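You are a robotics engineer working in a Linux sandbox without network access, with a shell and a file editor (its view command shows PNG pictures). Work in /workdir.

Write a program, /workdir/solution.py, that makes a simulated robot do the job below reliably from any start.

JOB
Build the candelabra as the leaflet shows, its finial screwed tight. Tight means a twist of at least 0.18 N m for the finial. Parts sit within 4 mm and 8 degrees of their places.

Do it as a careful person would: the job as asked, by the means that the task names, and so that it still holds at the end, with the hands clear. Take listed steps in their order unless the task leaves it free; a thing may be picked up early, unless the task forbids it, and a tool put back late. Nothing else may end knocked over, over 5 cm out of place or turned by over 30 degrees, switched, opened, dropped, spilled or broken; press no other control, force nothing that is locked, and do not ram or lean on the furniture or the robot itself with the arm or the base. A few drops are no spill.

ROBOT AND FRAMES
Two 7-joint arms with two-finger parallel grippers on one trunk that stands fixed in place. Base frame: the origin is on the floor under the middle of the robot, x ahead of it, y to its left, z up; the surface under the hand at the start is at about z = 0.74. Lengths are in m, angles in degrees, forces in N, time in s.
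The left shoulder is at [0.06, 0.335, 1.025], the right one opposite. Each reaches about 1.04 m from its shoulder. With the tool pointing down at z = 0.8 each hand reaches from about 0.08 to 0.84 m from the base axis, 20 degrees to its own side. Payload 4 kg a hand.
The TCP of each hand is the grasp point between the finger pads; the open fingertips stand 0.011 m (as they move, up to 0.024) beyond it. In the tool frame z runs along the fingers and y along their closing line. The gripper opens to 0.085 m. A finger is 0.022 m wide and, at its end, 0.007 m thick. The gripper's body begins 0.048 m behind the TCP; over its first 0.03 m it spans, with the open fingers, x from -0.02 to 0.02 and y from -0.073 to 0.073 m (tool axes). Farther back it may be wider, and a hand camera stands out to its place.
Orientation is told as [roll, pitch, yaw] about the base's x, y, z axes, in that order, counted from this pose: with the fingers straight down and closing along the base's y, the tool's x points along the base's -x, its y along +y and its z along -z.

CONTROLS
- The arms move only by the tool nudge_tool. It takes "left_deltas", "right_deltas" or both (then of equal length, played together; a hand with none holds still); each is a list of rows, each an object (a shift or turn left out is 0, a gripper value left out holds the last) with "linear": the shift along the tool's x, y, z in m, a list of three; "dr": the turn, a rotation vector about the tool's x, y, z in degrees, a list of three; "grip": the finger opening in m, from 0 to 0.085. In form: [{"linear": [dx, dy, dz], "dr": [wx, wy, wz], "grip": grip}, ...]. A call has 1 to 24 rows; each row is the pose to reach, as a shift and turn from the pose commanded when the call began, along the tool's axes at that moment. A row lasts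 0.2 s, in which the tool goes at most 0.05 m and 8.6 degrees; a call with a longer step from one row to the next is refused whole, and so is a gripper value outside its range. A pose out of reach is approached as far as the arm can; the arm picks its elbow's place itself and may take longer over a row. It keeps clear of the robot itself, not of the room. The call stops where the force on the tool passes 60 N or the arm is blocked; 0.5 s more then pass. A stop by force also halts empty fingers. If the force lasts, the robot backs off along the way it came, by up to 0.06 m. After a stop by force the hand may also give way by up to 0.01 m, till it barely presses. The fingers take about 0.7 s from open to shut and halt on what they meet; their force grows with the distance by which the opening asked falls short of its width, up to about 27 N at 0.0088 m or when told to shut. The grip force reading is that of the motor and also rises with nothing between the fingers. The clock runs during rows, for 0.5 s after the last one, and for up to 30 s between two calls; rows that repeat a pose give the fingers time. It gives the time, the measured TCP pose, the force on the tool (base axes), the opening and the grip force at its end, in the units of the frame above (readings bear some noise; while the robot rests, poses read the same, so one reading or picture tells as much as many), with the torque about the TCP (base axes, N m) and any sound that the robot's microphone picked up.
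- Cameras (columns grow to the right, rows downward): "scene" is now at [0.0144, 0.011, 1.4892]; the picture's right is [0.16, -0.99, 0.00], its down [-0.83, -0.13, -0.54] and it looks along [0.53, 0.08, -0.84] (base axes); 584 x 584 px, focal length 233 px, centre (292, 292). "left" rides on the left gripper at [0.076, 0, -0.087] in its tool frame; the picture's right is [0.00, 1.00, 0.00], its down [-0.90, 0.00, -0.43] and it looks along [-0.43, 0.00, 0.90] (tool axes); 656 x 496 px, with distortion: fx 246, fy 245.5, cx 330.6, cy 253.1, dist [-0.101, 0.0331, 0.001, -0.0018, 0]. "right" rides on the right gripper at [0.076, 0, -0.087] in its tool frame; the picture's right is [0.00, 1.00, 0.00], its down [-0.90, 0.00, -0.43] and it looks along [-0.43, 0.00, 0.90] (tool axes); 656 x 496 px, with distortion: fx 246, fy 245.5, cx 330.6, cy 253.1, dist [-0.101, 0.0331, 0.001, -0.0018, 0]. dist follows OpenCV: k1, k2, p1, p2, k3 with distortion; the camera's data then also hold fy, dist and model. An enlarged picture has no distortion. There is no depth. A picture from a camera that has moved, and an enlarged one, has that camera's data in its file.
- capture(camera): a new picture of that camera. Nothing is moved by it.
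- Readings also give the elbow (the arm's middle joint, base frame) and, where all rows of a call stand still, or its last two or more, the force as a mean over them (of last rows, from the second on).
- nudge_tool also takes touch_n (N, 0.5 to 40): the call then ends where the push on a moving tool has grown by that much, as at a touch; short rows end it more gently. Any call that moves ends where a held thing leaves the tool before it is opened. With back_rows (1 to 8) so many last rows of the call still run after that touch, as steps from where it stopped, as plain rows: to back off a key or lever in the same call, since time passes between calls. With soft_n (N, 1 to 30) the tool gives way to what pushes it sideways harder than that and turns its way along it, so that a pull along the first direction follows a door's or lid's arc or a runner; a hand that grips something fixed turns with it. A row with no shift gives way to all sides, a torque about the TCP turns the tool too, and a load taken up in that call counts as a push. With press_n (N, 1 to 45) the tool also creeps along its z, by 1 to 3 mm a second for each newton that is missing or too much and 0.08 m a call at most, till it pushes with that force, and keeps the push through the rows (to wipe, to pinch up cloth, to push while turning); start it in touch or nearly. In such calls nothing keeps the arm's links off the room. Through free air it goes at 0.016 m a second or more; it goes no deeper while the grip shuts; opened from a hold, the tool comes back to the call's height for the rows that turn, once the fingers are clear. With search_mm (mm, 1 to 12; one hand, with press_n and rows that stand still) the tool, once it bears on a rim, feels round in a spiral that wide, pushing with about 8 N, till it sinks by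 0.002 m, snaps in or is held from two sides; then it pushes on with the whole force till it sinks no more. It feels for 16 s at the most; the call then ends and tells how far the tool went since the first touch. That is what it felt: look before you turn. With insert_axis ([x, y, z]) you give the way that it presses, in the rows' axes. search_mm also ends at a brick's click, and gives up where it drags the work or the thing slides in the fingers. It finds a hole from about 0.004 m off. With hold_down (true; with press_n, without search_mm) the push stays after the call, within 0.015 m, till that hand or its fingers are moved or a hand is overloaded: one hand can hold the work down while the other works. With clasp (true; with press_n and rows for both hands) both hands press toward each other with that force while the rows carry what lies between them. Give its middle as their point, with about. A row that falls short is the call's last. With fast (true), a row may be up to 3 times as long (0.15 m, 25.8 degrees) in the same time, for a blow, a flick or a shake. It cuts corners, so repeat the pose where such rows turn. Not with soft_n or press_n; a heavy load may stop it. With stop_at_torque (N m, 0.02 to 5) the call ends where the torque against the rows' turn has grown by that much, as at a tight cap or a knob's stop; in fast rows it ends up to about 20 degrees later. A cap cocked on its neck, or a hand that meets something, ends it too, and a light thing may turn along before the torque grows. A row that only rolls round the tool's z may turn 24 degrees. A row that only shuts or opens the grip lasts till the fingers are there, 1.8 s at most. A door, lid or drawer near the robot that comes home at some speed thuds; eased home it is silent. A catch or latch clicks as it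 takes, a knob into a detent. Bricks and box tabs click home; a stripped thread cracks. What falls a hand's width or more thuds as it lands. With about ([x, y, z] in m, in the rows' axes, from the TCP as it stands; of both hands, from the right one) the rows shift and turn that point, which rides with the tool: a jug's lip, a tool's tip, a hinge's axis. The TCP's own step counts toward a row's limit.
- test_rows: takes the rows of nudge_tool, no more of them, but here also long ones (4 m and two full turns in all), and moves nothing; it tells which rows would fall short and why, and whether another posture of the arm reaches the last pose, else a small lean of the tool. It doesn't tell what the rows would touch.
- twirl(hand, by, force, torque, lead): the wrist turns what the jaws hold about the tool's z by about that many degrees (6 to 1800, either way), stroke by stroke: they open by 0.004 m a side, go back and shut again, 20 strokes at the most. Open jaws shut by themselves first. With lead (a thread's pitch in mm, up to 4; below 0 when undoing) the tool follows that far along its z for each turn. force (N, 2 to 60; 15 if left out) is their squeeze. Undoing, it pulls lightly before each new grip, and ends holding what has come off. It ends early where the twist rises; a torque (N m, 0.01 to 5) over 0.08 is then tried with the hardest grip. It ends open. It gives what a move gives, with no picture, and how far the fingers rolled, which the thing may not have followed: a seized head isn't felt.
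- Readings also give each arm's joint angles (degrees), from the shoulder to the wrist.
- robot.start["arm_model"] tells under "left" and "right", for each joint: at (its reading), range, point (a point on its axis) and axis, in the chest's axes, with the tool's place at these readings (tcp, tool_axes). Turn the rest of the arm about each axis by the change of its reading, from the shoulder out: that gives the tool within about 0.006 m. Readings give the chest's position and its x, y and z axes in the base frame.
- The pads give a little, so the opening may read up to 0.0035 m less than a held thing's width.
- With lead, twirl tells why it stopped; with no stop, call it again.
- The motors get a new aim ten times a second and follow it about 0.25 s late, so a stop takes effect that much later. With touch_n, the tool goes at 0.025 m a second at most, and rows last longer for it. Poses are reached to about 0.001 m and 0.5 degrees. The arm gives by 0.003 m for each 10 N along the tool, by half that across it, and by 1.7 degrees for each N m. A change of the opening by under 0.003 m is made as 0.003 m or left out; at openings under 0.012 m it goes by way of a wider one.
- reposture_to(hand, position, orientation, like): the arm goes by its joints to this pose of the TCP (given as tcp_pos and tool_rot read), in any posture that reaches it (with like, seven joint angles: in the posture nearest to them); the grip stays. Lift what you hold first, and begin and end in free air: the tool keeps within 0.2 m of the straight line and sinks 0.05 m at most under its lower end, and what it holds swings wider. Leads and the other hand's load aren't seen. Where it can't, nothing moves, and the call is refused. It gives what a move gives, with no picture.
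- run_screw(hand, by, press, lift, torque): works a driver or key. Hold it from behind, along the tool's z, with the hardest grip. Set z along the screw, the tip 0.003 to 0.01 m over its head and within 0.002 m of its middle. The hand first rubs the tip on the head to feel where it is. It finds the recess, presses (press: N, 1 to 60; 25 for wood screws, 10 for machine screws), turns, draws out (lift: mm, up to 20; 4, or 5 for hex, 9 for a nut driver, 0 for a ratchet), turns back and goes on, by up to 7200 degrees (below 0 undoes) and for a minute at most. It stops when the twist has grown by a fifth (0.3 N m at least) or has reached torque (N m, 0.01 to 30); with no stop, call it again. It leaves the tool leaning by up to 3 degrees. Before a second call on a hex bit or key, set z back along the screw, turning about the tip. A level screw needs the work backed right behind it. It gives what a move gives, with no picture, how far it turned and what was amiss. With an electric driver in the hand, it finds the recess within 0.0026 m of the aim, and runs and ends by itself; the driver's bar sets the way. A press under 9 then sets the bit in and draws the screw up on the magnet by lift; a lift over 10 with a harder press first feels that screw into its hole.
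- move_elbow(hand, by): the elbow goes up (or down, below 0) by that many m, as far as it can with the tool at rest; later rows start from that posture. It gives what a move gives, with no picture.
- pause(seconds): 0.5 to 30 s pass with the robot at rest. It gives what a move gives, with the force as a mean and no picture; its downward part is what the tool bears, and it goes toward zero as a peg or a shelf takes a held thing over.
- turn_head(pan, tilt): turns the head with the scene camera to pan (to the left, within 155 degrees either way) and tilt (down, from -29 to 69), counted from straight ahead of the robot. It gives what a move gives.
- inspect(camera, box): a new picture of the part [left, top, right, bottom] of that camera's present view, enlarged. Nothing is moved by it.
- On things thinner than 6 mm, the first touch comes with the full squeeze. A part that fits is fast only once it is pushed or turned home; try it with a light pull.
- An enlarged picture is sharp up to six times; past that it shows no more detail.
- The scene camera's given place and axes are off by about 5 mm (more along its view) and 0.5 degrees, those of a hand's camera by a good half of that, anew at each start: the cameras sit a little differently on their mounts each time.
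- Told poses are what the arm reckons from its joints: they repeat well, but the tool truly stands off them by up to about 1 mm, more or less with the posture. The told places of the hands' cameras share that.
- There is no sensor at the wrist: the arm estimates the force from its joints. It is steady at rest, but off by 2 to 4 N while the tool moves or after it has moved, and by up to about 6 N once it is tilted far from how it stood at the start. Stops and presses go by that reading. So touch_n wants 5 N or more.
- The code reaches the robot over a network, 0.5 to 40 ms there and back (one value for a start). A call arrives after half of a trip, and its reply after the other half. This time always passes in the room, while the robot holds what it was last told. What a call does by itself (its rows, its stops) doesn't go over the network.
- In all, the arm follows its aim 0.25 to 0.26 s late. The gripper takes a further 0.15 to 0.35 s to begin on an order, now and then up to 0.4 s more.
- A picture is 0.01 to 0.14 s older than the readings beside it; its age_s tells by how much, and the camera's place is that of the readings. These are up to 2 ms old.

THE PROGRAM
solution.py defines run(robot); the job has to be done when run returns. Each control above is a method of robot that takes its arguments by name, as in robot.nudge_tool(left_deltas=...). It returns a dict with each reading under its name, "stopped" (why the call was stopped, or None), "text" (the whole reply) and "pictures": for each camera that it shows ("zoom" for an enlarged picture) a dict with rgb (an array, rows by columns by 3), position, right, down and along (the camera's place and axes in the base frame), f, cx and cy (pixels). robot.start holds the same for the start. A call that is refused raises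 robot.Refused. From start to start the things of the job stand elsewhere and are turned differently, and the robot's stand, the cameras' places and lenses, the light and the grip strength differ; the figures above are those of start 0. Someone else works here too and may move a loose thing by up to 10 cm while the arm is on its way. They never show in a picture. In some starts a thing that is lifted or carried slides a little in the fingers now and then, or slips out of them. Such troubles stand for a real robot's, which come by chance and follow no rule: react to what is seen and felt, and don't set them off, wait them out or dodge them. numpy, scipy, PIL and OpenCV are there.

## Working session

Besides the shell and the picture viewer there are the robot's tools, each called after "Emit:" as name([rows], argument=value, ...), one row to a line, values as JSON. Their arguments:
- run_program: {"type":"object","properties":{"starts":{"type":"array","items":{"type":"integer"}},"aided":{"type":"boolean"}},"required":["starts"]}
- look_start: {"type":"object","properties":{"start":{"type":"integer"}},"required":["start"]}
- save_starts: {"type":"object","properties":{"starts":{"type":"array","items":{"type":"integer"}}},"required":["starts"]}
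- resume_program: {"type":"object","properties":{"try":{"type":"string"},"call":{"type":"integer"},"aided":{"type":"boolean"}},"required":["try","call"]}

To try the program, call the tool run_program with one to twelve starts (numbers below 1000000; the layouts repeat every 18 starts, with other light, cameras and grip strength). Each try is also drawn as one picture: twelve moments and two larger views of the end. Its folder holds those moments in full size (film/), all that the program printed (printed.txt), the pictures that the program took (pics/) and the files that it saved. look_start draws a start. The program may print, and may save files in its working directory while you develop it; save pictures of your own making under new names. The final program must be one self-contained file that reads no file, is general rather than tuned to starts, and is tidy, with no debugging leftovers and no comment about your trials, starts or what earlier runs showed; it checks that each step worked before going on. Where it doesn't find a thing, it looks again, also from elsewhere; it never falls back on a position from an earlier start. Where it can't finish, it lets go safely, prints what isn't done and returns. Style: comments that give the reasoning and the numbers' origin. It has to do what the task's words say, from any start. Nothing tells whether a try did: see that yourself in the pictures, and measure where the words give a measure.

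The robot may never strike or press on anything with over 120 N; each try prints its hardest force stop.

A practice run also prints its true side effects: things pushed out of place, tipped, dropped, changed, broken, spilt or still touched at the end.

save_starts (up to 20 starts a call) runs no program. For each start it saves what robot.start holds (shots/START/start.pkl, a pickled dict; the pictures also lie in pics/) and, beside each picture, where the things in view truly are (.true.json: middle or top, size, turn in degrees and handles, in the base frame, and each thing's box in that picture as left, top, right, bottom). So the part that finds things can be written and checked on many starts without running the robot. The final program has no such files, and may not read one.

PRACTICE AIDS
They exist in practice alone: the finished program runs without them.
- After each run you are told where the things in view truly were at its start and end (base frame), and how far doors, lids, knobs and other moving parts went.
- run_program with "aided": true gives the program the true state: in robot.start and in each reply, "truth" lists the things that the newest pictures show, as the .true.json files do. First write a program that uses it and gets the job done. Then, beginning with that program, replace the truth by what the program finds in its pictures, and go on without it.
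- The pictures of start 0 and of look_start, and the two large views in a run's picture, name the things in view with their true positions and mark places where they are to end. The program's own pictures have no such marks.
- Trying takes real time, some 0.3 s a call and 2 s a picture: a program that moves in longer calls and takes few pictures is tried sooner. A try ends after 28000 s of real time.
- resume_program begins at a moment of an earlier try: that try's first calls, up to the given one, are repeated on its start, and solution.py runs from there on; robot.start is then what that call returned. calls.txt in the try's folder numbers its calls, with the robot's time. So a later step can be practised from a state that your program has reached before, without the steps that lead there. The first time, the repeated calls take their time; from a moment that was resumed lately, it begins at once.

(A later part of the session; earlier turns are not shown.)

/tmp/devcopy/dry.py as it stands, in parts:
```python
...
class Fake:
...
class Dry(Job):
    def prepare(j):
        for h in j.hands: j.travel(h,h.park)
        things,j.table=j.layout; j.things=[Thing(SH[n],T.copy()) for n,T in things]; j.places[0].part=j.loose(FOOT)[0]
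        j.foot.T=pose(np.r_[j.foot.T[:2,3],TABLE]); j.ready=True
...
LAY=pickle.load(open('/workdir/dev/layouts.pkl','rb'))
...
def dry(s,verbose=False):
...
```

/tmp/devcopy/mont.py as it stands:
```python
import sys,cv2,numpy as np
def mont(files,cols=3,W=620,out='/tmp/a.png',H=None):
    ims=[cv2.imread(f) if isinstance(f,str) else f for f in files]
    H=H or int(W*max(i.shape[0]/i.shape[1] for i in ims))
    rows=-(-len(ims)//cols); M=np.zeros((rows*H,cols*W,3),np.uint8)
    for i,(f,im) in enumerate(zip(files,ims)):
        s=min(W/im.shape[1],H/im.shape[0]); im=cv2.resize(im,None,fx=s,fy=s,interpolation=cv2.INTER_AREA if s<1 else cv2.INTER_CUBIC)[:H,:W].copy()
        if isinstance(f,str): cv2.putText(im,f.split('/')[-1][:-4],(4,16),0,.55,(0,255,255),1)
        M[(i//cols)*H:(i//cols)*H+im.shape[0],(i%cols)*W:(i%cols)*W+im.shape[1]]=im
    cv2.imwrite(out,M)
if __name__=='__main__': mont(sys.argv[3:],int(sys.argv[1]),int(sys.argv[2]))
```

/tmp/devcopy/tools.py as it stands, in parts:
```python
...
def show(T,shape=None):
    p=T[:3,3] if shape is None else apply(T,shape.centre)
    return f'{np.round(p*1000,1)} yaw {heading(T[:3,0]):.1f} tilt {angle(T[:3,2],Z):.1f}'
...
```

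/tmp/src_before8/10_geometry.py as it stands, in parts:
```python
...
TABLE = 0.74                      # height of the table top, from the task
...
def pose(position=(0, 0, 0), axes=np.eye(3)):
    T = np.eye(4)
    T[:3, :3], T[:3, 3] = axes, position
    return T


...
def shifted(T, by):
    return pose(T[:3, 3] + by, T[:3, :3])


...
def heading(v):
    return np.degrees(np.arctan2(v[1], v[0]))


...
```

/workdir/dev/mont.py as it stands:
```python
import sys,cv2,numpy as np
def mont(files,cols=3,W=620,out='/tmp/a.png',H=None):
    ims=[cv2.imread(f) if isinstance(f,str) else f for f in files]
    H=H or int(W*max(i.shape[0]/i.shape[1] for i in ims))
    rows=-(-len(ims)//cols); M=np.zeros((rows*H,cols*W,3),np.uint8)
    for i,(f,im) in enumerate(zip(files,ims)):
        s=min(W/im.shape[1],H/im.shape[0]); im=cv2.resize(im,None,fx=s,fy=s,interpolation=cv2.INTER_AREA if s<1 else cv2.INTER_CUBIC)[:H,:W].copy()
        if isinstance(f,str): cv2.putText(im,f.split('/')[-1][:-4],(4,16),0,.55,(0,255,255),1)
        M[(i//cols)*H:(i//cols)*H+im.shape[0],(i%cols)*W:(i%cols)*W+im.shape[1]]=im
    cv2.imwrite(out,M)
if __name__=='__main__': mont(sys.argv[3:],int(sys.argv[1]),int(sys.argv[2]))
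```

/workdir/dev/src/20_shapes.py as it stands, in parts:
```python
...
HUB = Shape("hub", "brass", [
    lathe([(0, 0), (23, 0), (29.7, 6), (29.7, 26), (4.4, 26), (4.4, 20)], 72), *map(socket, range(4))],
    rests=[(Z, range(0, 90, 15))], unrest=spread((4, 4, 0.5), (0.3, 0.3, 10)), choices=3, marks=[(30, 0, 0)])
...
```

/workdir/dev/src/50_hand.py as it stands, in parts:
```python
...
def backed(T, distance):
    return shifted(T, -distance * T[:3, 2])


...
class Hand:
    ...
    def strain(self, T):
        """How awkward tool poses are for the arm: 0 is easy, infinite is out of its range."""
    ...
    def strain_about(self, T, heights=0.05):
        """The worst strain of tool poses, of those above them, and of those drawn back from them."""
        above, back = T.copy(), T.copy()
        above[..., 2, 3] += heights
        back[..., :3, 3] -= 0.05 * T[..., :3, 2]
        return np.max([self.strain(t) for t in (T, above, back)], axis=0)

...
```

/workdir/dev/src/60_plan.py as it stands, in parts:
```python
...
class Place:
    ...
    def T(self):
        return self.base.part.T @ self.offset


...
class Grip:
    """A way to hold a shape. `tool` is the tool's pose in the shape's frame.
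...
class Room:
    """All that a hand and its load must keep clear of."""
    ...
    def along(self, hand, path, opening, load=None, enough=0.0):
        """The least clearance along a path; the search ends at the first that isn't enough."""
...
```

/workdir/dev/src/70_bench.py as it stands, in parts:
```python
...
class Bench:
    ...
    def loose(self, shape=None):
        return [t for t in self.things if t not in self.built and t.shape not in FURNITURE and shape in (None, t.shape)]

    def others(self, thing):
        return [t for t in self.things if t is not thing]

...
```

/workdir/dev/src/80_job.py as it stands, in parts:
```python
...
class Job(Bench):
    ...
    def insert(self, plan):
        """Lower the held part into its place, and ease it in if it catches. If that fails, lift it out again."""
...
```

View /tmp/a.png

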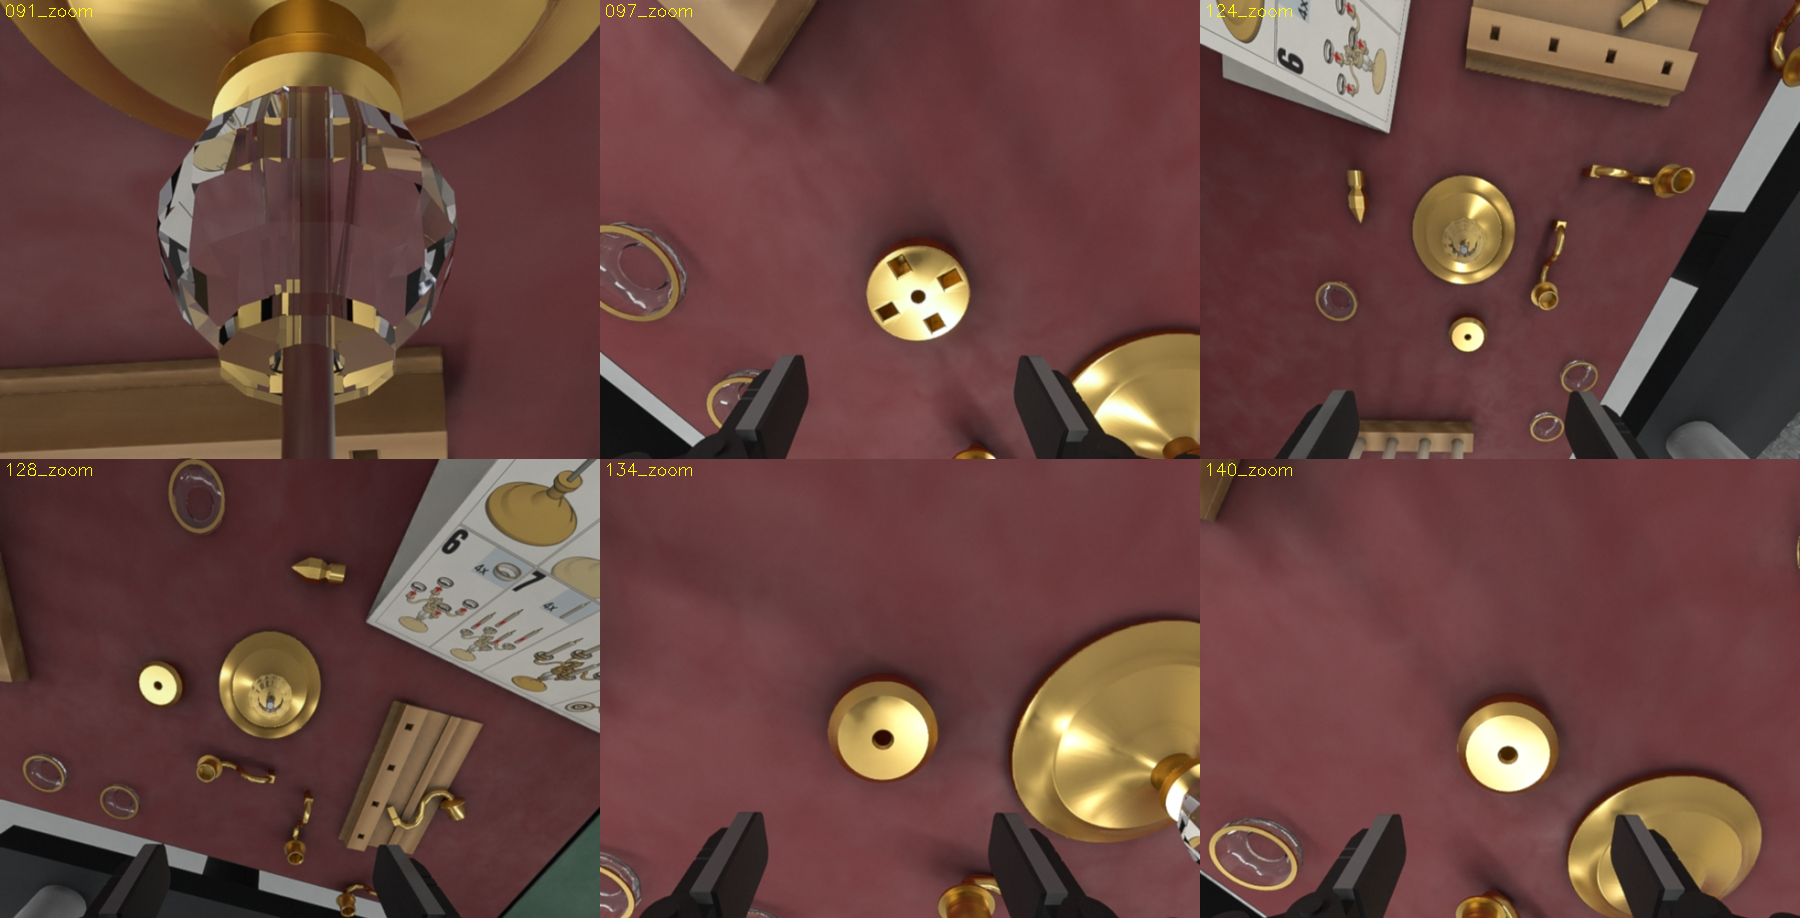

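```bash
cd /workdir; cat dev/src/50_hand.py dev/src/25_gripper.py; cat dev/dry.py
```

```text
# ---------------------------------------------------------------- moving a hand

class Trouble(Exception):
    """A step didn't go as planned; the state of the work has to be looked at anew."""


def between(A, B, share):
    turned = Rotation.from_rotvec(share * rotation_vector(A[:3, :3].T @ B[:3, :3]), degrees=True)
    return pose(A[:3, 3] + share * (B[:3, 3] - A[:3, 3]), A[:3, :3] @ turned.as_matrix())


def apart(A, B):
    """The distance and the angle between two poses."""
    return np.linalg.norm(A[:3, 3] - B[:3, 3]), np.linalg.norm(rotation_vector(A[:3, :3].T @ B[:3, :3]))


def steps(path, metres, degrees):
    """Evenly spaced poses along a path, without its first one."""
    lengths = [max(np.divide(apart(A, B), (metres, degrees))) for A, B in zip(path, path[1:])]
    marks = np.r_[0, np.cumsum(lengths)]
    places = np.interp(np.linspace(0, marks[-1], max(2, 1 + int(np.ceil(marks[-1]))))[1:], marks, range(len(path)))
    legs = np.minimum(places.astype(int), len(path) - 2)
    return [between(path[i], path[i + 1], place - i) for i, place in zip(legs, places)]


def backed(T, distance):
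    return shifted(T, -distance * T[:3, 2])


HOVER = 0.09  # from this far back along the tool the hand's camera sees a part past the fingers


class Hand:
    """One arm with its gripper and camera."""

    # The links, from the robot's arm model: upper arm, forearm, wrist to TCP.
    UPPER, FORE, WRIST = 0.4208, 0.3144, 0.3095
    NEAREST, FARTHEST = 0.27, 0.718  # shoulder to wrist, with the elbow bent by 140 and 25 degrees
    PARKED = [-68, 27, 0, 59, 0, 94, 0]  # the joints' angles at the parking pose

    def __init__(self, robot, readings, side):
        self.robot, self.readings, self.side = robot, readings, side
        self.sign = 1 if side == "left" else -1
        self.shoulder = np.array([0.06, 0.335 * self.sign, 1.025])
        # High at its own side, the arm is out of the head camera's view of the table.
        self.park = self.compose(np.array([0.25, 0.8 * self.sign, 1.12]), -Z, 0)
        self.correction = np.eye(4)
        self.lens = robot.capture(camera=side)["pictures"][side]
        self.mount = inverse(self.tool) @ camera_pose(self.lens)
        self.held = self.hold = None  # the thing in the fingers and its pose in the tool frame
        self.grip = None              # the grip that it was taken with
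        self.slipped = False          # whether it has since got out of that grip

    @property
    def tool(self):
        angles = Rotation.from_euler("xyz", self.readings[self.side + "_tool_rot"], degrees=True)
        return pose(self.readings[self.side + "_tcp_pos"], angles.as_matrix() @ DOWN)

    @property
    def opening(self):
        return float(np.clip(self.readings[self.side + "_gripper_width"], 0, FULL))

    @property
    def joints(self):
        return self.readings[self.side + "_joint angles"]

    def call(self, control, **arguments):
        try:
            reply = getattr(self.robot, control)(**arguments)
        except self.robot.Refused as refusal:
            raise Trouble(f"{control} was refused: {refusal}") from refusal
        self.readings.update(reply)
        if self.held:
            self.held.T = self.tool @ self.hold
        return reply

    def nudge(self, rows, **options):
        """Returns why the robot stopped, if it did."""
        stopped = self.call("nudge_tool", **{self.side + "_deltas": rows}, **options)["stopped"]
        self.slipped |= "left the tool" in (stopped or "")
        return stopped

    def links(self, position, z):
        """Shoulder-to-wrist distance, elbow, wrist, and the elbow's outward direction, with the elbow up."""
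        wrist = position - self.WRIST * z
        span = np.linalg.norm(wrist - self.shoulder, axis=-1, keepdims=True)
        out = (wrist - self.shoulder) / span
        lean = Z + 0.05 * self.sign * Y
        up = unit(lean - (out @ lean)[..., None] * out)
        ahead = np.minimum((span ** 2 + self.UPPER ** 2 - self.FORE ** 2) / (2 * span), self.UPPER)
        return span[..., 0], self.shoulder + ahead * out + np.sqrt(self.UPPER ** 2 - ahead ** 2) * up, wrist, up

    def roll(self, T):
        """The last joint's angle for tool poses: 0 with the camera on the side away from the elbow."""
        _, elbow, wrist, _ = self.links(T[..., :3, 3], T[..., :3, 2])
        forearm = np.einsum("...ij,...i->...j", T[..., :3, :3], wrist - elbow)
        return np.degrees(np.arctan2(forearm[..., 1], forearm[..., 0]))

    def compose(self, position, z, roll):
        """The tool pose with this position, direction and last joint's angle."""
        _, elbow, wrist, _ = self.links(position, z)
        y = rot(z, -roll) @ unit(np.cross(z, wrist - elbow))
        return pose(position, np.c_[np.cross(y, z), y, z])

    def strain(self, T):
        """How awkward tool poses are for the arm: 0 is easy, infinite is out of its range."""
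        z = T[..., :3, 2]
        span, elbow, wrist, up = self.links(T[..., :3, 3], z)
        forearm = unit(wrist - elbow)
        bend = np.degrees(np.arccos(np.clip(np.sum(forearm * z, axis=-1), -1, 1)))
        hinges = np.sum(unit(np.cross(up, forearm)) * unit(np.cross(forearm, z)), axis=-1)
        twist = np.degrees(np.arccos(np.clip(hinges, -1, 1)))
        tilt = np.degrees(np.arccos(np.clip(-z[..., 2], -1, 1)))
        outward = unit((wrist - self.shoulder) * (1, 1, 0))
        stoop = np.degrees(np.arcsin(np.sum(unit(elbow - self.shoulder) * outward, axis=-1)))
        across = np.linalg.norm(wrist - self.shoulder * (1, -1, 1), axis=-1)
        # Each goes from 0 where it begins to matter to 1 at its limit. The joints end at 117 degrees
        # (bend) and 175 (roll). A straight wrist is singular, and so is an upright upper arm. The
        # wrist needs room to draw back without meeting the trunk or the other shoulder.
        shares = np.clip([(span - 0.68) / (self.FARTHEST - 0.68), (0.33 - span) / (0.33 - self.NEAREST),
                          (bend - 95) / 16, (40 - bend) / 22, (twist - 55) / 35, (15 - stoop) / 25,
                          (abs(self.roll(T)) - 110) / 50, tilt / 63,
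                          (0.24 - wrist[..., 0]) / 0.1, (0.36 - across) / 0.1], 0, None)
        return np.where(shares.max(0) < 1, np.sum(shares ** 2, axis=0), np.inf)

    def strain_about(self, T, heights=0.05):
        """The worst strain of tool poses, of those above them, and of those drawn back from them."""
        above, back = T.copy(), T.copy()
        above[..., 2, 3] += heights
        back[..., :3, 3] -= 0.05 * T[..., :3, 2]
        return np.max([self.strain(t) for t in (T, above, back)], axis=0)

    def hover(self, T):
        """The pose from which a grip is approached and to which it is left: as far back as the arm allows."""
        return next((backed(T, d) for d in (HOVER, 0.07) if np.isfinite(self.strain(backed(T, d)))), backed(T, 0.05))

    def within_reach(self, position, z):
        """The position, drawn in toward the shoulder or pushed out from it if the arm needs that."""
        offset = position - self.WRIST * z - self.shoulder
        level = np.hypot(*offset[:2])
        limits = np.sqrt(np.maximum(np.array([self.NEAREST + 0.03, self.FARTHEST - 0.015]) ** 2 - offset[2] ** 2, 0.04))
        return position + (np.clip(level, *limits) - level) * unit(offset * (1, 1, 0))

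    def route(self, A, B, height):
        """Poses from A to B by way of a height.

        The wrist goes round the shoulder, not past it, where the arm would flip over. The last
        joint turns evenly, so it stays off its stop.
        """
        ends = []
        for T in (A, B):
            offset = T[:3, 3] - self.WRIST * T[:3, 2] - self.shoulder
            ends.append(np.r_[np.hypot(*offset[:2]), heading(offset), max(T[2, 3], height), self.roll(T), T[:3, 2]])
        if apart(A, self.tool)[1] < 0.01:  # near half a turn, only the joint's reading tells which way it is wound
            ends[0][3] -= 360 * round((self.sign * self.joints[6] + ends[0][3]) / 360)
        path, count = [A], 2 + int(max(abs(ends[1] - ends[0]) / (0.05, 6, 0.05, 15, 0.15, 0.15, 0.15)))
        for level, bearing, top, roll, *z in np.linspace(*ends, count):
            z = unit(z)
            position = np.r_[(self.shoulder + level * along(bearing) + self.WRIST * z)[:2], top]
            path.append(self.compose(self.within_reach(position, z), z, roll))
        return path + [B]

    def rows(self, poses):
        """The robot reads a row's turn literally, so past half a turn it has to go on counting."""
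        start, turned, rows = inverse(self.tool), np.zeros(3), []
        for T in poses:
            least = rotation_vector(start @ T)
            turned = min((least + whole * unit(least) for whole in (0, -360, 360)), key=lambda v: np.linalg.norm(v - turned))
            rows.append({"linear": (start @ T)[:3, 3].tolist(), "dr": turned.tolist()})
        return rows

    def play(self, poses, grip=None, **options):
        """One row for each pose; returns why the robot stopped, if it did."""
        for first in range(0, len(poses), 21):  # 21 rows of 8 degrees stay under half a turn
            lead = steps([self.tool, poses[first]], 0.048, 8.4)
            rows = self.rows(lead[:4] + poses[first + 1:first + 21])
            if len(lead) > 4:
                return "the arm fell short of its way"
            if grip is not None:
                rows[0]["grip"] = float(grip)
            if stopped := self.nudge(rows, **options):
                return stopped
        return None

    def move(self, path, pace=None, grip=None, **options):
        """Follow a path through free air, at so many metres a row or else with a row for each pose."""
        stopped = self.play(steps([self.tool, *path], pace, 8) if pace else path, grip, **options)
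        distance, degrees = apart(self.tool, path[-1])
        # Rows count from the pose last commanded, which after a push may lie some mm off the measured one.
        if not stopped and distance < 0.015 and degrees < 8 and (distance > 3 * MM or degrees > 2):
            log("  correcting", np.round((self.tool - path[-1])[:3, 3] * 1e3, 1), round(degrees, 1))
            stopped = self.play([path[-1]], **options)
            distance, degrees = apart(self.tool, path[-1])
        if stopped or distance > 5 * MM or degrees > 3:
            log("  miss", np.round((self.tool - path[-1])[:3, 3] * 1e3, 1), round(degrees, 1), posture_text(self))
            raise Trouble(f"the {self.side} hand didn't arrive: {stopped or 'it fell short'}")

    def press(self, poses, direction, force):
        """Go through some poses while creeping on in a direction with a set force."""
        return self.nudge(self.rows(poses), press_n=force, insert_axis=(direction @ self.tool[:3, :3]).tolist())

    def set_fingers(self, opening):
        self.nudge([{"grip": float(opening)}])

    def grips(self, width):
        """Whether the shut fingers stand at a part's width. The pads give, so they read up to 3.5 mm too little."""
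        return -4.5 * MM < self.opening - width < 3 * MM

    def can_follow(self, path):
        """The robot's own word on a path from where the tool is."""
        metres, degrees = 0.1, 25
        while len(poses := steps([self.tool, *path], metres, degrees)) > 24:
            metres, degrees = 1.2 * metres, 1.2 * degrees
        try:
            reply = self.robot.test_rows(**{self.side + "_deltas": self.rows(poses)})
        except self.robot.Refused:
            return False
        if reply.get(self.side + " hand would fall short"): log("    why", self.side, len(poses), "(" + str(reply.get(self.side + " hand would fall short")).split("(", 1)[-1][:110].replace("(1 is at the shoulder)", ""))
        return not reply.get(self.side + " hand would fall short")

    def untangle(self):
        """The elbow drifts aside with every move, so it is raised again. A flipped or wound-up arm parks by its joints."""
        def elbow_astray():
            return np.linalg.norm(self.readings[self.side + "_elbow"] - self.links(self.tool[:3, 3], self.tool[:3, 2])[1])

        if elbow_astray() > 0.07:
            log("  ELBOW", posture_text(self))
            self.call("move_elbow", hand=self.side, by=0.3)
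            log("     to", posture_text(self))
        if elbow_astray() > 0.15 or np.any(np.abs(self.joints) > (130, 126, 120, 145, 130, 117, 174)):
            log("  UNTANGLE", posture_text(self))
            self.play(steps([self.tool, shifted(self.tool, Z * max(0.01, self.park[2, 3] - self.tool[2, 3]))], 0.03, 8))
            angles = Rotation.from_matrix(self.park[:3, :3] @ DOWN).as_euler("xyz", degrees=True)
            self.call("reposture_to", hand=self.side, position=self.park[:3, 3].tolist(), orientation=angles.tolist(),
                      like=self.PARKED)

    def look(self, points):
        """An enlarged picture that just holds some points."""
        self.call("pause", seconds=0.5)  # a picture is up to 0.14 s old, and the arm has only just come to rest
        seen = apply(inverse(self.tool @ self.mount @ self.correction), points)
        flat = np.clip(seen[:, :2] / np.maximum(seen[:, 2:], 0.02), -1.2, 1.2)
        square = np.sum(flat ** 2, axis=1, keepdims=True)
        k1, k2 = self.lens["dist"][:2]
        pixels = self.lens["f"] * flat * (1 + k1 * square + k2 * square ** 2) + (self.lens["cx"], self.lens["cy"])
        size = np.array(self.lens["rgb"].shape[1::-1])
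        low = np.clip(pixels.min(0) - 12, 0, size - 60)
        high = np.clip(pixels.max(0) + 12, low + 50, size - 1)
        picture = self.robot.inspect(camera=self.side, box=[int(v) for v in (*low, *high)])["pictures"]["zoom"]
        return View(picture, self.correction, self.tool, finger_boxes(self.opening))


# ---------------------------------------------------------------- the gripper's shape

FULL = 0.085                           # the widest opening
CAMERA = np.array([0.076, 0, -0.087])  # the hand camera's place in the tool frame


def fingertip(opening):
    """How far the tips stand beyond the TCP. They swing on 57 mm links: 11 mm open, 24 mm shut."""
    return np.sqrt(0.05715 ** 2 - (opening / 2 - 0.005) ** 2) - 0.0328


def finger_boxes(opening):
    """Boxes (low corner, high corner; tool frame) round the pads, their links and the palm."""
    y, tip = opening / 2, fingertip(opening)
    side = [((-0.011, y, tip - 0.038), (0.011, y + 0.0075, tip)),
            ((-0.009, y + 0.007, tip - 0.038), (0.009, y + 0.015, tip - 0.006)),
            ((-0.020, y - 0.001, tip - 0.052), (0.020, y + 0.034, tip - 0.036)),
            ((-0.020, 0.75 * y, -0.048), (0.020, y / 2 + 0.054, tip - 0.052))]
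    boxes = side + [((a, -e, c), (d, -b, f)) for (a, b, c), (d, e, f) in side]
    return np.array(boxes + [((-0.02, -0.073, -0.1), (0.02, 0.073, -0.048))])


def hand_boxes(opening):
    """The same with the camera, the fittings and the wrist, as the other hand's camera sees them."""
    rest = np.array([((38, -16, -128), (99, 16, -83)), ((-57, -20, -121), (-29, 20, -82)),
                     ((-38, -38, -240), (38, 38, -100)), ((30, -56, -166), (79, 56, -140)),
                     ((-50, -50, -355), (50, 50, -240))]) * MM
    return np.r_[finger_boxes(opening), rest]


def gap(boxes, T, points, most=0.03):
    """How far boxes at a pose stay from points, up to `most`; below 0 if they hold any."""
    local = apply(inverse(T), points)
    local = local[np.all((local > boxes[:, 0].min(0) - most) & (local < boxes[:, 1].max(0) + most), axis=1)]
    for low, high in boxes:
        most = np.maximum(low - local, local - high).max(1).min(initial=most)
    return most


def headroom(boxes, T):
    """How far boxes at a pose stay above the table."""
    return np.minimum(boxes[:, 0] * T[2, :3], boxes[:, 1] * T[2, :3]).sum(1).min() + T[2, 3] - TABLE
"""Dry run of the planner: no vision, the robot replaced by min-norm IK."""
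import sys,os,traceback
os.environ['OMP_NUM_THREADS']=os.environ['OPENBLAS_NUM_THREADS']='1'
sys.path.insert(0,'/workdir/dev')
import tools
from tools import *
import k1
cv2.setNumThreads(1)
LIM=np.array(k1.model['left']['range']); 
def track(side,q,T):
    q=np.array(q,float)
    for _ in range(25):
        E,J,P=k1.fk(side,q); e=np.r_[T[:3,3]-E[:3,3],np.radians(rotation_vector(T[:3,:3]@E[:3,:3].T))]
        if np.linalg.norm(e)<3e-4: break
        d=np.degrees(J.T@np.linalg.solve(J@J.T+1e-3*np.eye(6),e)); q=np.clip(q+d*min(1,15/abs(d).max()),LIM[:,0],LIM[:,1])
    return q,np.linalg.norm(e[:3])<0.004 and np.linalg.norm(e[3:])<0.03,P
class Fake:
    class Refused(Exception): pass
    def __init__(s):
        s.q={k:np.array(k1.model[k]['at']) for k in('left','right')}; s.T={k:k1.fk(k,s.q[k])[0] for k in s.q}; s.w={k:FULL for k in s.q}; s.t=0; s.width=0.03; s.start=s.read(); s.resets=0
    def read(s,stopped=None):
        r={'time':s.t,'stopped':stopped}
        for k in s.q:
            r[k+'_tcp_pos']=s.T[k][:3,3].copy(); r[k+'_tool_rot']=Rotation.from_matrix(s.T[k][:3,:3]@DOWN).as_euler('xyz',degrees=True)
            r[k+'_gripper_width']=s.w[k]; r[k+'_joint angles']=np.round(s.q[k]).tolist(); r[k+'_elbow']=k1.fk(k,s.q[k])[2][3]; r[k+'_wrist_force']=0
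        return r
    def capture(s,camera):
        T=s.T.get(camera,np.eye(4)); return {'pictures':{camera:dict(position=T[:3,3],right=T[:3,0],down=T[:3,1],along=T[:3,2])}}
    def run(s,side,rows):
        q,T0,T=s.q[side],s.T[side],s.T[side]
        for n,r in enumerate(rows):
            N=T0@pose(r.get('linear',(0,0,0)),Rotation.from_rotvec(r.get('dr',(0,0,0)),degrees=True).as_matrix())
            for S in steps([T,N],0.04,10):
                q2,ok,P=track(side,q,S)
                if np.linalg.norm(P[5]-(0.06,-0.335*(1 if side=='left' else -1),1.025))<0.15: return q,T,f'(row {n}/{len(rows)} other arm'
                if not ok: return q2,k1.fk(side,q2)[0],f'(row {n}/{len(rows)} short {np.round(q2)}'
                q=q2
            T=N
        return q,T,None
    def test_rows(s,**k):
        (name,rows),=k.items(); side=name[:-7]; return {side+' hand would fall short':s.run(side,rows)[2]}
    def nudge_tool(s,**k):
        name=[n for n in k if n.endswith('deltas')][0]; side,rows=name[:-7],k[name]
        s.q[side],s.T[side],why=s.run(side,rows); s.t+=0.5+0.2*len(rows)
        if why: tools.log('   FAKE',why)
        for r in rows:
            if 'grip' in r: s.w[side]=r['grip'] or s.width
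        return s.read()
    def twirl(s,**k): return dict(s.read('torque'),text='strokes',**{'fingers rolled':1})
    def turn_head(s,**k): return s.read()
    def pause(s,**k): return s.read()
    def reposture_to(s,hand,position,orientation,like):
        T=pose(position,Rotation.from_euler('xyz',orientation,degrees=True).as_matrix()@DOWN)
        s.q[hand],s.T[hand]=track(hand,like,T)[0],T; s.resets+=1; return s.read()
    def move_elbow(s,hand,by):
        q=s.q[hand]; T=s.T[hand]; s.resets+=1
        for _ in range(200):
            E,J,P=k1.fk(hand,q); n=np.linalg.svd(J)[2][-1]; dz=k1.fk(hand,q+n*0.1)[2][3,2]-P[3,2]
            q2,ok,P2=track(hand,q+np.sign(dz)*n*2,T)
            if not ok or P2[3,2]<=P[3,2]: break
            q=q2
        s.q[hand]=q; return s.read()
class Dry(Job):
    def prepare(j):
        for h in j.hands: j.travel(h,h.park)
        things,j.table=j.layout; j.things=[Thing(SH[n],T.copy()) for n,T in things]; j.places[0].part=j.loose(FOOT)[0]
        j.foot.T=pose(np.r_[j.foot.T[:2,3],TABLE]); j.ready=True
    def head_view(j):
        for h in j.hands: j.travel(h,h.park)
    def find_fixtures(j,v): pass
    def find_parts(j,*a): return []
    def measure_turn(j,v): pass
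    def sweep(j,*a): pass
    def close_look(j,hand,thing): thing.examined=True
    def in_hand(j,*a): return True
    def measure(j,*a,**k): pass
    def sighting(j,views,place):
        return (j.nearest_turn(place.part,place.T),True) if place.part else (None,False)
    def lower(j,hand,goal,entry):
        put=goal@inverse(hand.hold); hand.move([shifted(put,Z*(entry+0.02)),put],0.03)
    def first_plan(j,*a,**k):
        p=Job.first_plan(j,*a,**k)
        if p: j.robot.width=p.grip.width
        return p
Hand.look=lambda *a:None
LAY=pickle.load(open('/workdir/dev/layouts.pkl','rb'))
def perturbed(layout,seed):
    """Shuffle the loose things about and shift the whole a little."""
    rng=np.random.default_rng(seed); things=[Thing(SH[n],T.copy()) for n,T in layout[0]]
    for t in things:
        if t.shape in FURNITURE or t.shape is CANDLE or t.cloud[:,2].min()>TABLE+0.003: continue
        tree=cKDTree(np.concatenate([o.cloud for o in things if o is not t])[:,:2])
        for _ in range(20):
            T=pose(along(rng.uniform(0,360))*rng.uniform(0,0.1))@turn(Z,rng.uniform(0,360),t.middle)@t.T; c=apply(T,t.shape.cloud)
            if tree.query(c[:,:2])[0].min()>0.012 and c[:,0].min()>0.24 and c[:,0].max()<0.9 and abs(c[:,1]).max()<0.62: t.T=T; break
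    return [(t.shape.name,t.T) for t in things],layout[1]
def kept_layout(run):
    st=pickle.load(open(sorted(glob.glob(f'/workdir/runs/{run}/state*.pkl'),key=lambda f:int(f.split('state')[1][:-4]))[0],'rb')); return [(n,pose((.384,.34,.74)) if n=='ball' else T) for n,T in st['things']],st['table']
def dry(s,verbose=False):
    lines=[]; r=Fake()
    def lg(*a):
        lines.append(f'{r.t:.0f} '+' '.join(map(str,a)))
        if verbose: print(lines[-1],flush=True)
    tools.log=lg; tools.checkpoint=lambda j:None; tools.posture_text=lambda h:str(h.joints); tools.print=lambda *a:lg(*a)
    j=Dry(r); j.layout=LAY[s%18] if s<18 else perturbed(LAY[s%18],s) if s!=45 else kept_layout('030_start45'); t=time.process_time()
    try: j.build()
    except Exception: lg(traceback.format_exc())
    open(f'/tmp/dry{s}.txt','w').write('\n'.join(lines)+'\n')
    n=lambda w:sum(w in l for l in lines)
    print(s,'built',len(j.built),'picks',n('gripped'),'trouble',n('TROUBLE'),'why',n('why'),'nocarry',n('no carry'),'resets',r.resets,'t',round(r.t),'cpu',round(time.process_time()-t),'EXC' if n('Traceback') else '',flush=True)
    return j
if __name__=='__main__':
    def f(s): dry(s)
    with multiprocessing.Pool(2) as p: p.map(f,[int(a) for a in sys.argv[1:]] or sorted(LAY),1)
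```

```bash
cd /workdir; grep -n -v "inspect\|pause\|test_rows" runs/039_start74/calls.txt | sed -n 20,60p | tr '\n' ';'; ls runs/039_start74/pics | grep png | sort -n | head -50 | tr '\n' ' '; ls runs/039_start74
```

```text
49:49 80.0 s nudge_tool;52:52 83.1 s move_elbow;55:55 89.7 s nudge_tool;59:59 95.1 s nudge_tool;60:60 97.6 s nudge_tool;61:61 99.4 s nudge_tool;62:62 100.2 s nudge_tool;63:63 101.3 s nudge_tool;65:65 103.5 s nudge_tool;68:68 107.3 s nudge_tool;69:69 112.0 s nudge_tool;70:70 114.5 s nudge_tool;71:71 115.7 s nudge_tool;72:72 117.2 s nudge_tool;75:75 119.8 s move_elbow;77:77 127.1 s nudge_tool;78:78 129.4 s nudge_tool;81:81 134.9 s nudge_tool;82:82 135.8 s nudge_tool;83:83 137.3 s nudge_tool;87:87 139.9 s nudge_tool;88:88 142.4 s nudge_tool;89:89 143.9 s nudge_tool;90:90 145.4 s nudge_tool;91:91 147.0 s nudge_tool;93:93 151.8 s nudge_tool;94:94 153.1 s nudge_tool;95:95 154.1 s turn_head;103:103 164.2 s nudge_tool;104:104 164.9 s nudge_tool;108:108 168.9 s nudge_tool;112:112 191.9 s nudge_tool;113:113 192.7 s nudge_tool;116:116 198.3 s nudge_tool;117:117 200.1 s nudge_tool;121:121 209.7 s nudge_tool;122:122 211.6 s nudge_tool;123:123 212.7 s turn_head;131:131 223.0 s nudge_tool;132:132 223.7 s nudge_tool;136:136 227.8 s nudge_tool;000_left.png 000_right.png 000_scene.png 001_left.png 002_right.png 003_scene.png 011_zoom.png 012_zoom.png 013_zoom.png 014_zoom.png 015_zoom.png 016_zoom.png 023_zoom.png 027_zoom.png 032_zoom.png 037_zoom.png 047_zoom.png 052_zoom.png 056_zoom.png 061_zoom.png 068_zoom.png 080_zoom.png 089_zoom.png 103_zoom.png 116_zoom.png 117_zoom.png 118_zoom.png 119_zoom.png 120_zoom.png 121_zoom.png 127_zoom.png 131_zoom.png 142_zoom.png 148_zoom.png 149_zoom.png 150_zoom.png 151_zoom.png 152_zoom.png 153_zoom.png 159_zoom.png 163_zoom.png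 168_zoom.png 174_zoom.png 175_zoom.png 176_zoom.png 177_zoom.png 178_zoom.png 179_zoom.png 185_zoom.png 189_zoom.png calls.txt
film
film.png
pics
printed.txt
solution.py
```

```bash
cd /workdir; P=runs/039_start74/pics; python3 dev/mont.py 3 600 $P/089_zoom.png $P/103_zoom.png $P/142_zoom.png $P/116_zoom.png $P/117_zoom.png $P/118_zoom.png; sed -n 76,95p runs/039_start74/calls.txt | tr '\n' ';'; cat $P/103_zoom.json
```

```text
76 122.4 s test_rows;77 127.1 s nudge_tool;78 129.4 s nudge_tool;79 129.4 s test_rows;80 129.5 s test_rows;81 134.9 s nudge_tool;82 135.8 s nudge_tool;83 137.3 s nudge_tool;84 138.3 s pause;85 138.3 s inspect;86 139.0 s test_rows;87 139.9 s nudge_tool;88 142.4 s nudge_tool;89 143.9 s nudge_tool;90 145.4 s nudge_tool;91 147.0 s nudge_tool;92 147.1 s test_rows;93 151.8 s nudge_tool;94 153.1 s nudge_tool;95 154.1 s turn_head;{"position": [0.8066, -0.0996, 0.9564], "right": [-0.0947, -0.9956, -0.0021], "down": [-0.9925, 0.0946, -0.0772], "along": [0.0771, -0.0052, -0.997], "f": 452.6, "cx": 306.6, "cy": 274.9, "age_s": 0.034}
```

View /tmp/a.png

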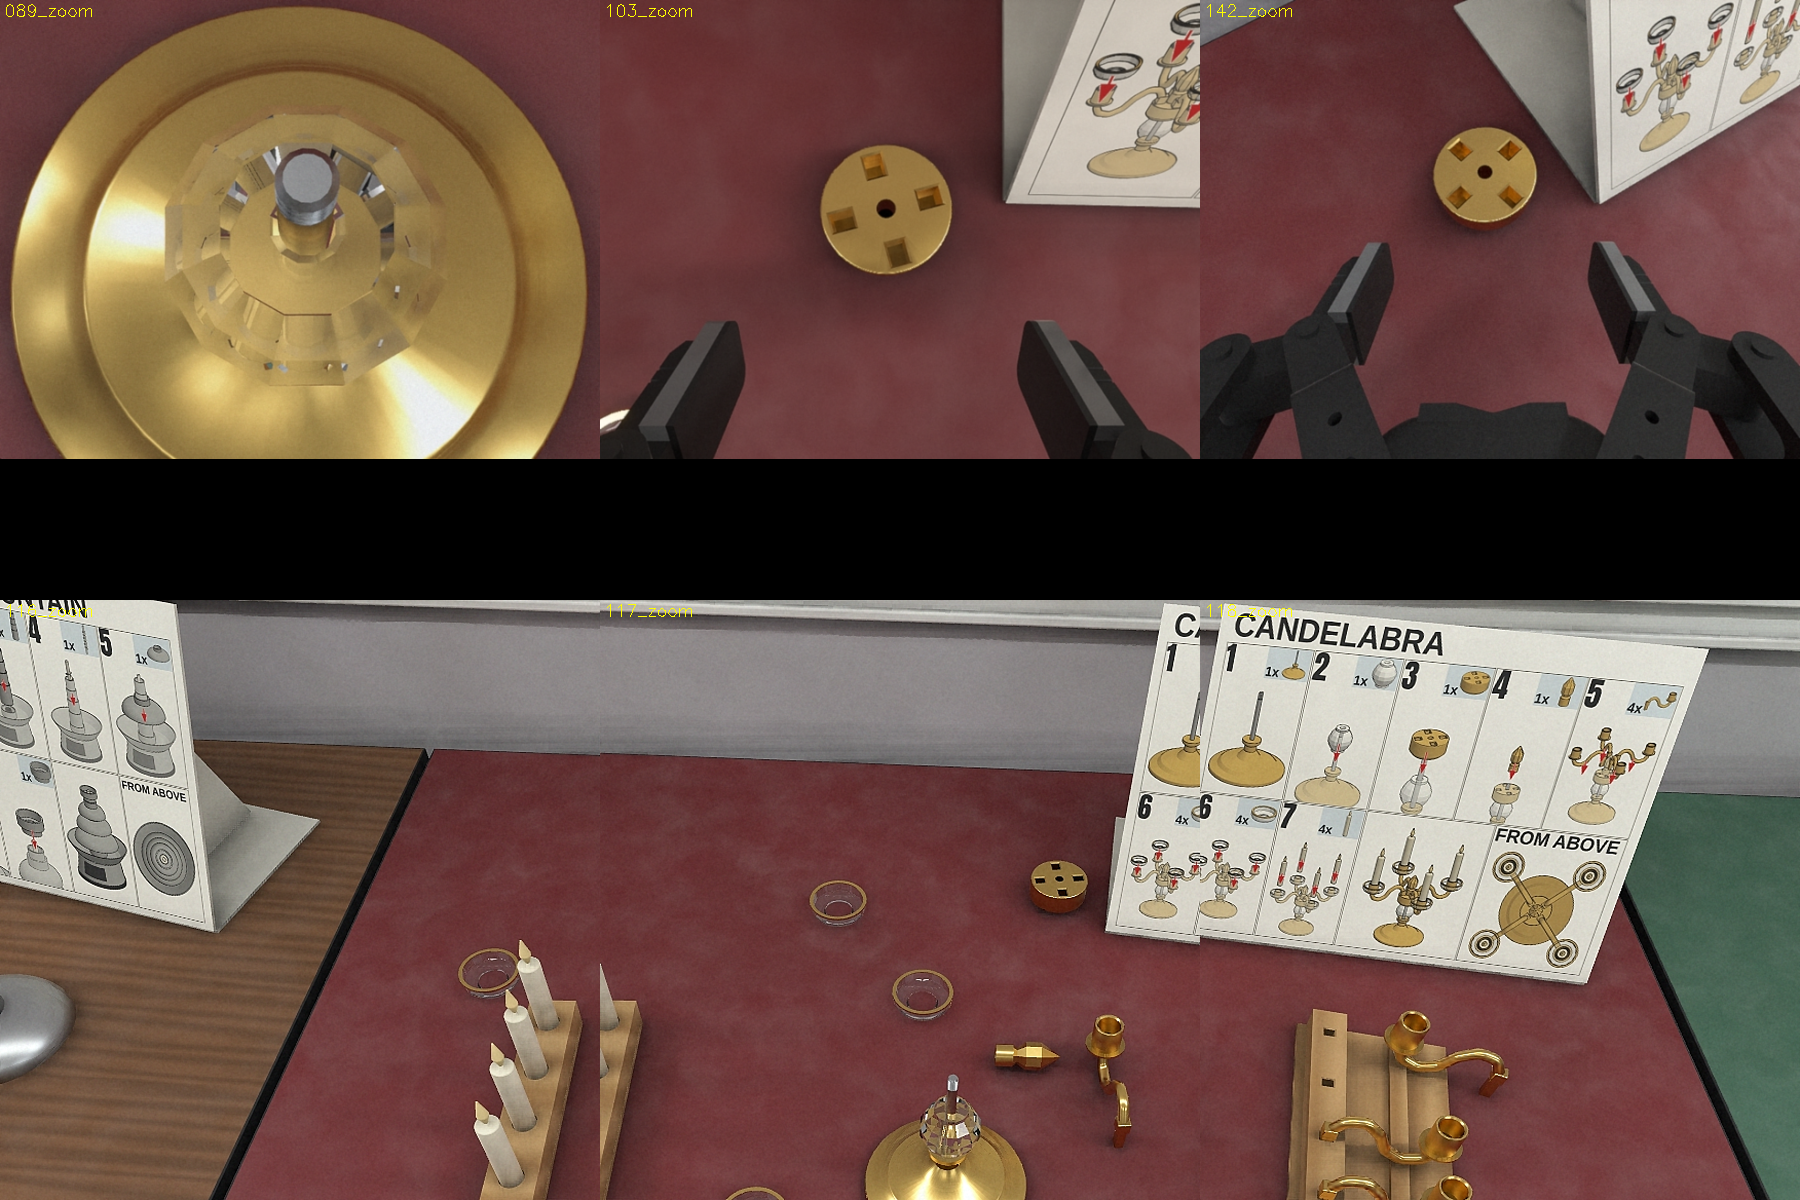

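```bash
cd /workdir/dev; cat > /tmp/r1.py <<'E'
import sys; sys.path.insert(0,'/workdir/dev')
import dry, tools
from tools import *
tools.log=lambda *a:None
r=dry.Fake(); j=dry.Dry(r); j.layout=dry.LAY[2]; j.prepare()
for t in j.things: print(t.shape.name, show(t.T,t.shape), np.round(t.T[:3,3],3))
hub=j.loose(HUB)[0]; hub.T=pose((0.895,-0.116,TABLE))
room=Room(j.others(hub))
for h in j.hands:
  for p in (30,45,52,58):
    for a in range(0,360,15):
      for d in (7,13,18):
        g=Grip((0,0,15),along(a),p,d,60,0); T=hub.T@g.tool
        if np.isfinite(h.strain(T)) and d==13:
            print(h.side,p,a,d,'head',round(heading(T[:3,2])),'strain',np.round([h.strain(T),h.strain_about(T)],2),'clear',[round(1e3*room.along(h,[T,backed(T,.09)],o),1) for o in (.069,.078)], round(1e3*room.along(h,[T,shifted(T,Z*.008),backed(shifted(T,Z*.008),.04)],.06),1))
E
python3 /tmp/r1.py
```

```text
leaflet [ 945.2 -387.5  871.5] yaw -6.9 tilt 0.0 [ 0.837 -0.374  0.741]
rack [ 600.2 -338.6  757. ] yaw -9.4 tilt 0.5 [ 0.6   -0.339  0.744]
block [585.4 309.1 756.2] yaw 2.1 tilt 0.1 [0.585 0.309 0.741]
foot [529.5 -10.3 814. ] yaw 0.0 tilt 0.0 [ 0.529 -0.01   0.74 ]
candle [497.2 305.3 812.8] yaw 0.0 tilt 0.2 [0.497 0.305 0.749]
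candle [555.6 307.4 812.8] yaw -0.0 tilt 0.2 [0.555 0.307 0.749]
candle [613.8 309.6 812.9] yaw -0.1 tilt 0.1 [0.614 0.31  0.749]
candle [672.  311.7 813.1] yaw -0.0 tilt 0.1 [0.672 0.312 0.749]
hub [ 855.5 -107.5  753.3] yaw 9.0 tilt 0.5 [ 0.856 -0.108  0.74 ]
dish [874.3 113.9 748.8] yaw 3.0 tilt 0.8 [0.874 0.114 0.74 ]
dish [746.5  19.  748.9] yaw -6.0 tilt 0.7 [0.747 0.019 0.74 ]
dish [478.  150.3 749. ] yaw -0.0 tilt 0.7 [0.478 0.15  0.74 ]
dish [754.3 393.1 748.7] yaw -0.0 tilt 0.7 [0.754 0.393 0.74 ]
arm [ 637.9 -159.4  766.4] yaw 6.9 tilt 2.3 [ 0.586 -0.166  0.738]
arm [ 673.  -409.2  775. ] yaw 73.3 tilt 3.8 [ 0.659 -0.457  0.742]
arm [ 510.8 -332.   776.5] yaw -100.4 tilt 0.7 [ 0.52  -0.282  0.746]
arm [ 573.3 -342.8  775.7] yaw -100.3 tilt 0.6 [ 0.583 -0.292  0.745]
finial [673.3 -83.4 752.1] yaw 1.1 tilt 88.2 [ 0.674 -0.053  0.751]
ball [604.3 164.5 765.3] yaw 26.2 tilt 0.0 [0.604 0.165 0.74 ]
left 52 225 13 head -45 strain [1.93 1.93] clear [np.float64(6.4), np.float64(8.2)] 4.9
left 52 255 13 head -15 strain [1.93  inf] clear [np.float64(4.9), np.float64(2.2)] 4.9
left 58 225 13 head -45 strain [2.26  inf] clear [np.float64(6.0), np.float64(7.6)] 4.7
right 30 270 13 head 0 strain [0.79 0.89] clear [np.float64(-1.7), np.float64(-3.1)] -3.0
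right 30 285 13 head 15 strain [0.56 0.64] clear [np.float64(-7.6), np.float64(-7.8)] -8.0
right 30 300 13 head 30 strain [0.81 0.91] clear [np.float64(-7.6), np.float64(-6.8)] -6.8
right 45 255 13 head -15 strain [0.57 0.6 ] clear [np.float64(4.3), np.float64(2.2)] 5.3
right 45 270 13 head 0 strain [1.52  inf] clear [np.float64(1.4), np.float64(-3.1)] 1.1
right 45 315 13 head 45 strain [0.59 0.61] clear [np.float64(-13.3), np.float64(-13.3)] -13.3
right 52 240 13 head -30 strain [1.31 1.31] clear [np.float64(6.1), np.float64(7.6)] 4.9
right 52 255 13 head -15 strain [1.22 1.37] clear [np.float64(4.9), np.float64(2.2)] 4.9
right 52 315 13 head 45 strain [1.06 1.19] clear [np.float64(-12.7), np.float64(-12.7)] -12.7
right 52 330 13 head 60 strain [1.37 1.37] clear [np.float64(-19.4), np.float64(-19.4)] -19.4
right 58 240 13 head -30 strain [1.45 1.45] clear [np.float64(6.0), np.float64(7.6)] 4.7
right 58 315 13 head 45 strain [1.91  inf] clear [np.float64(-16.3), np.float64(-16.3)] -16.3
right 58 330 13 head 60 strain [1.39 1.39] clear [np.float64(-18.4), np.float64(-18.4)] -18.4
```

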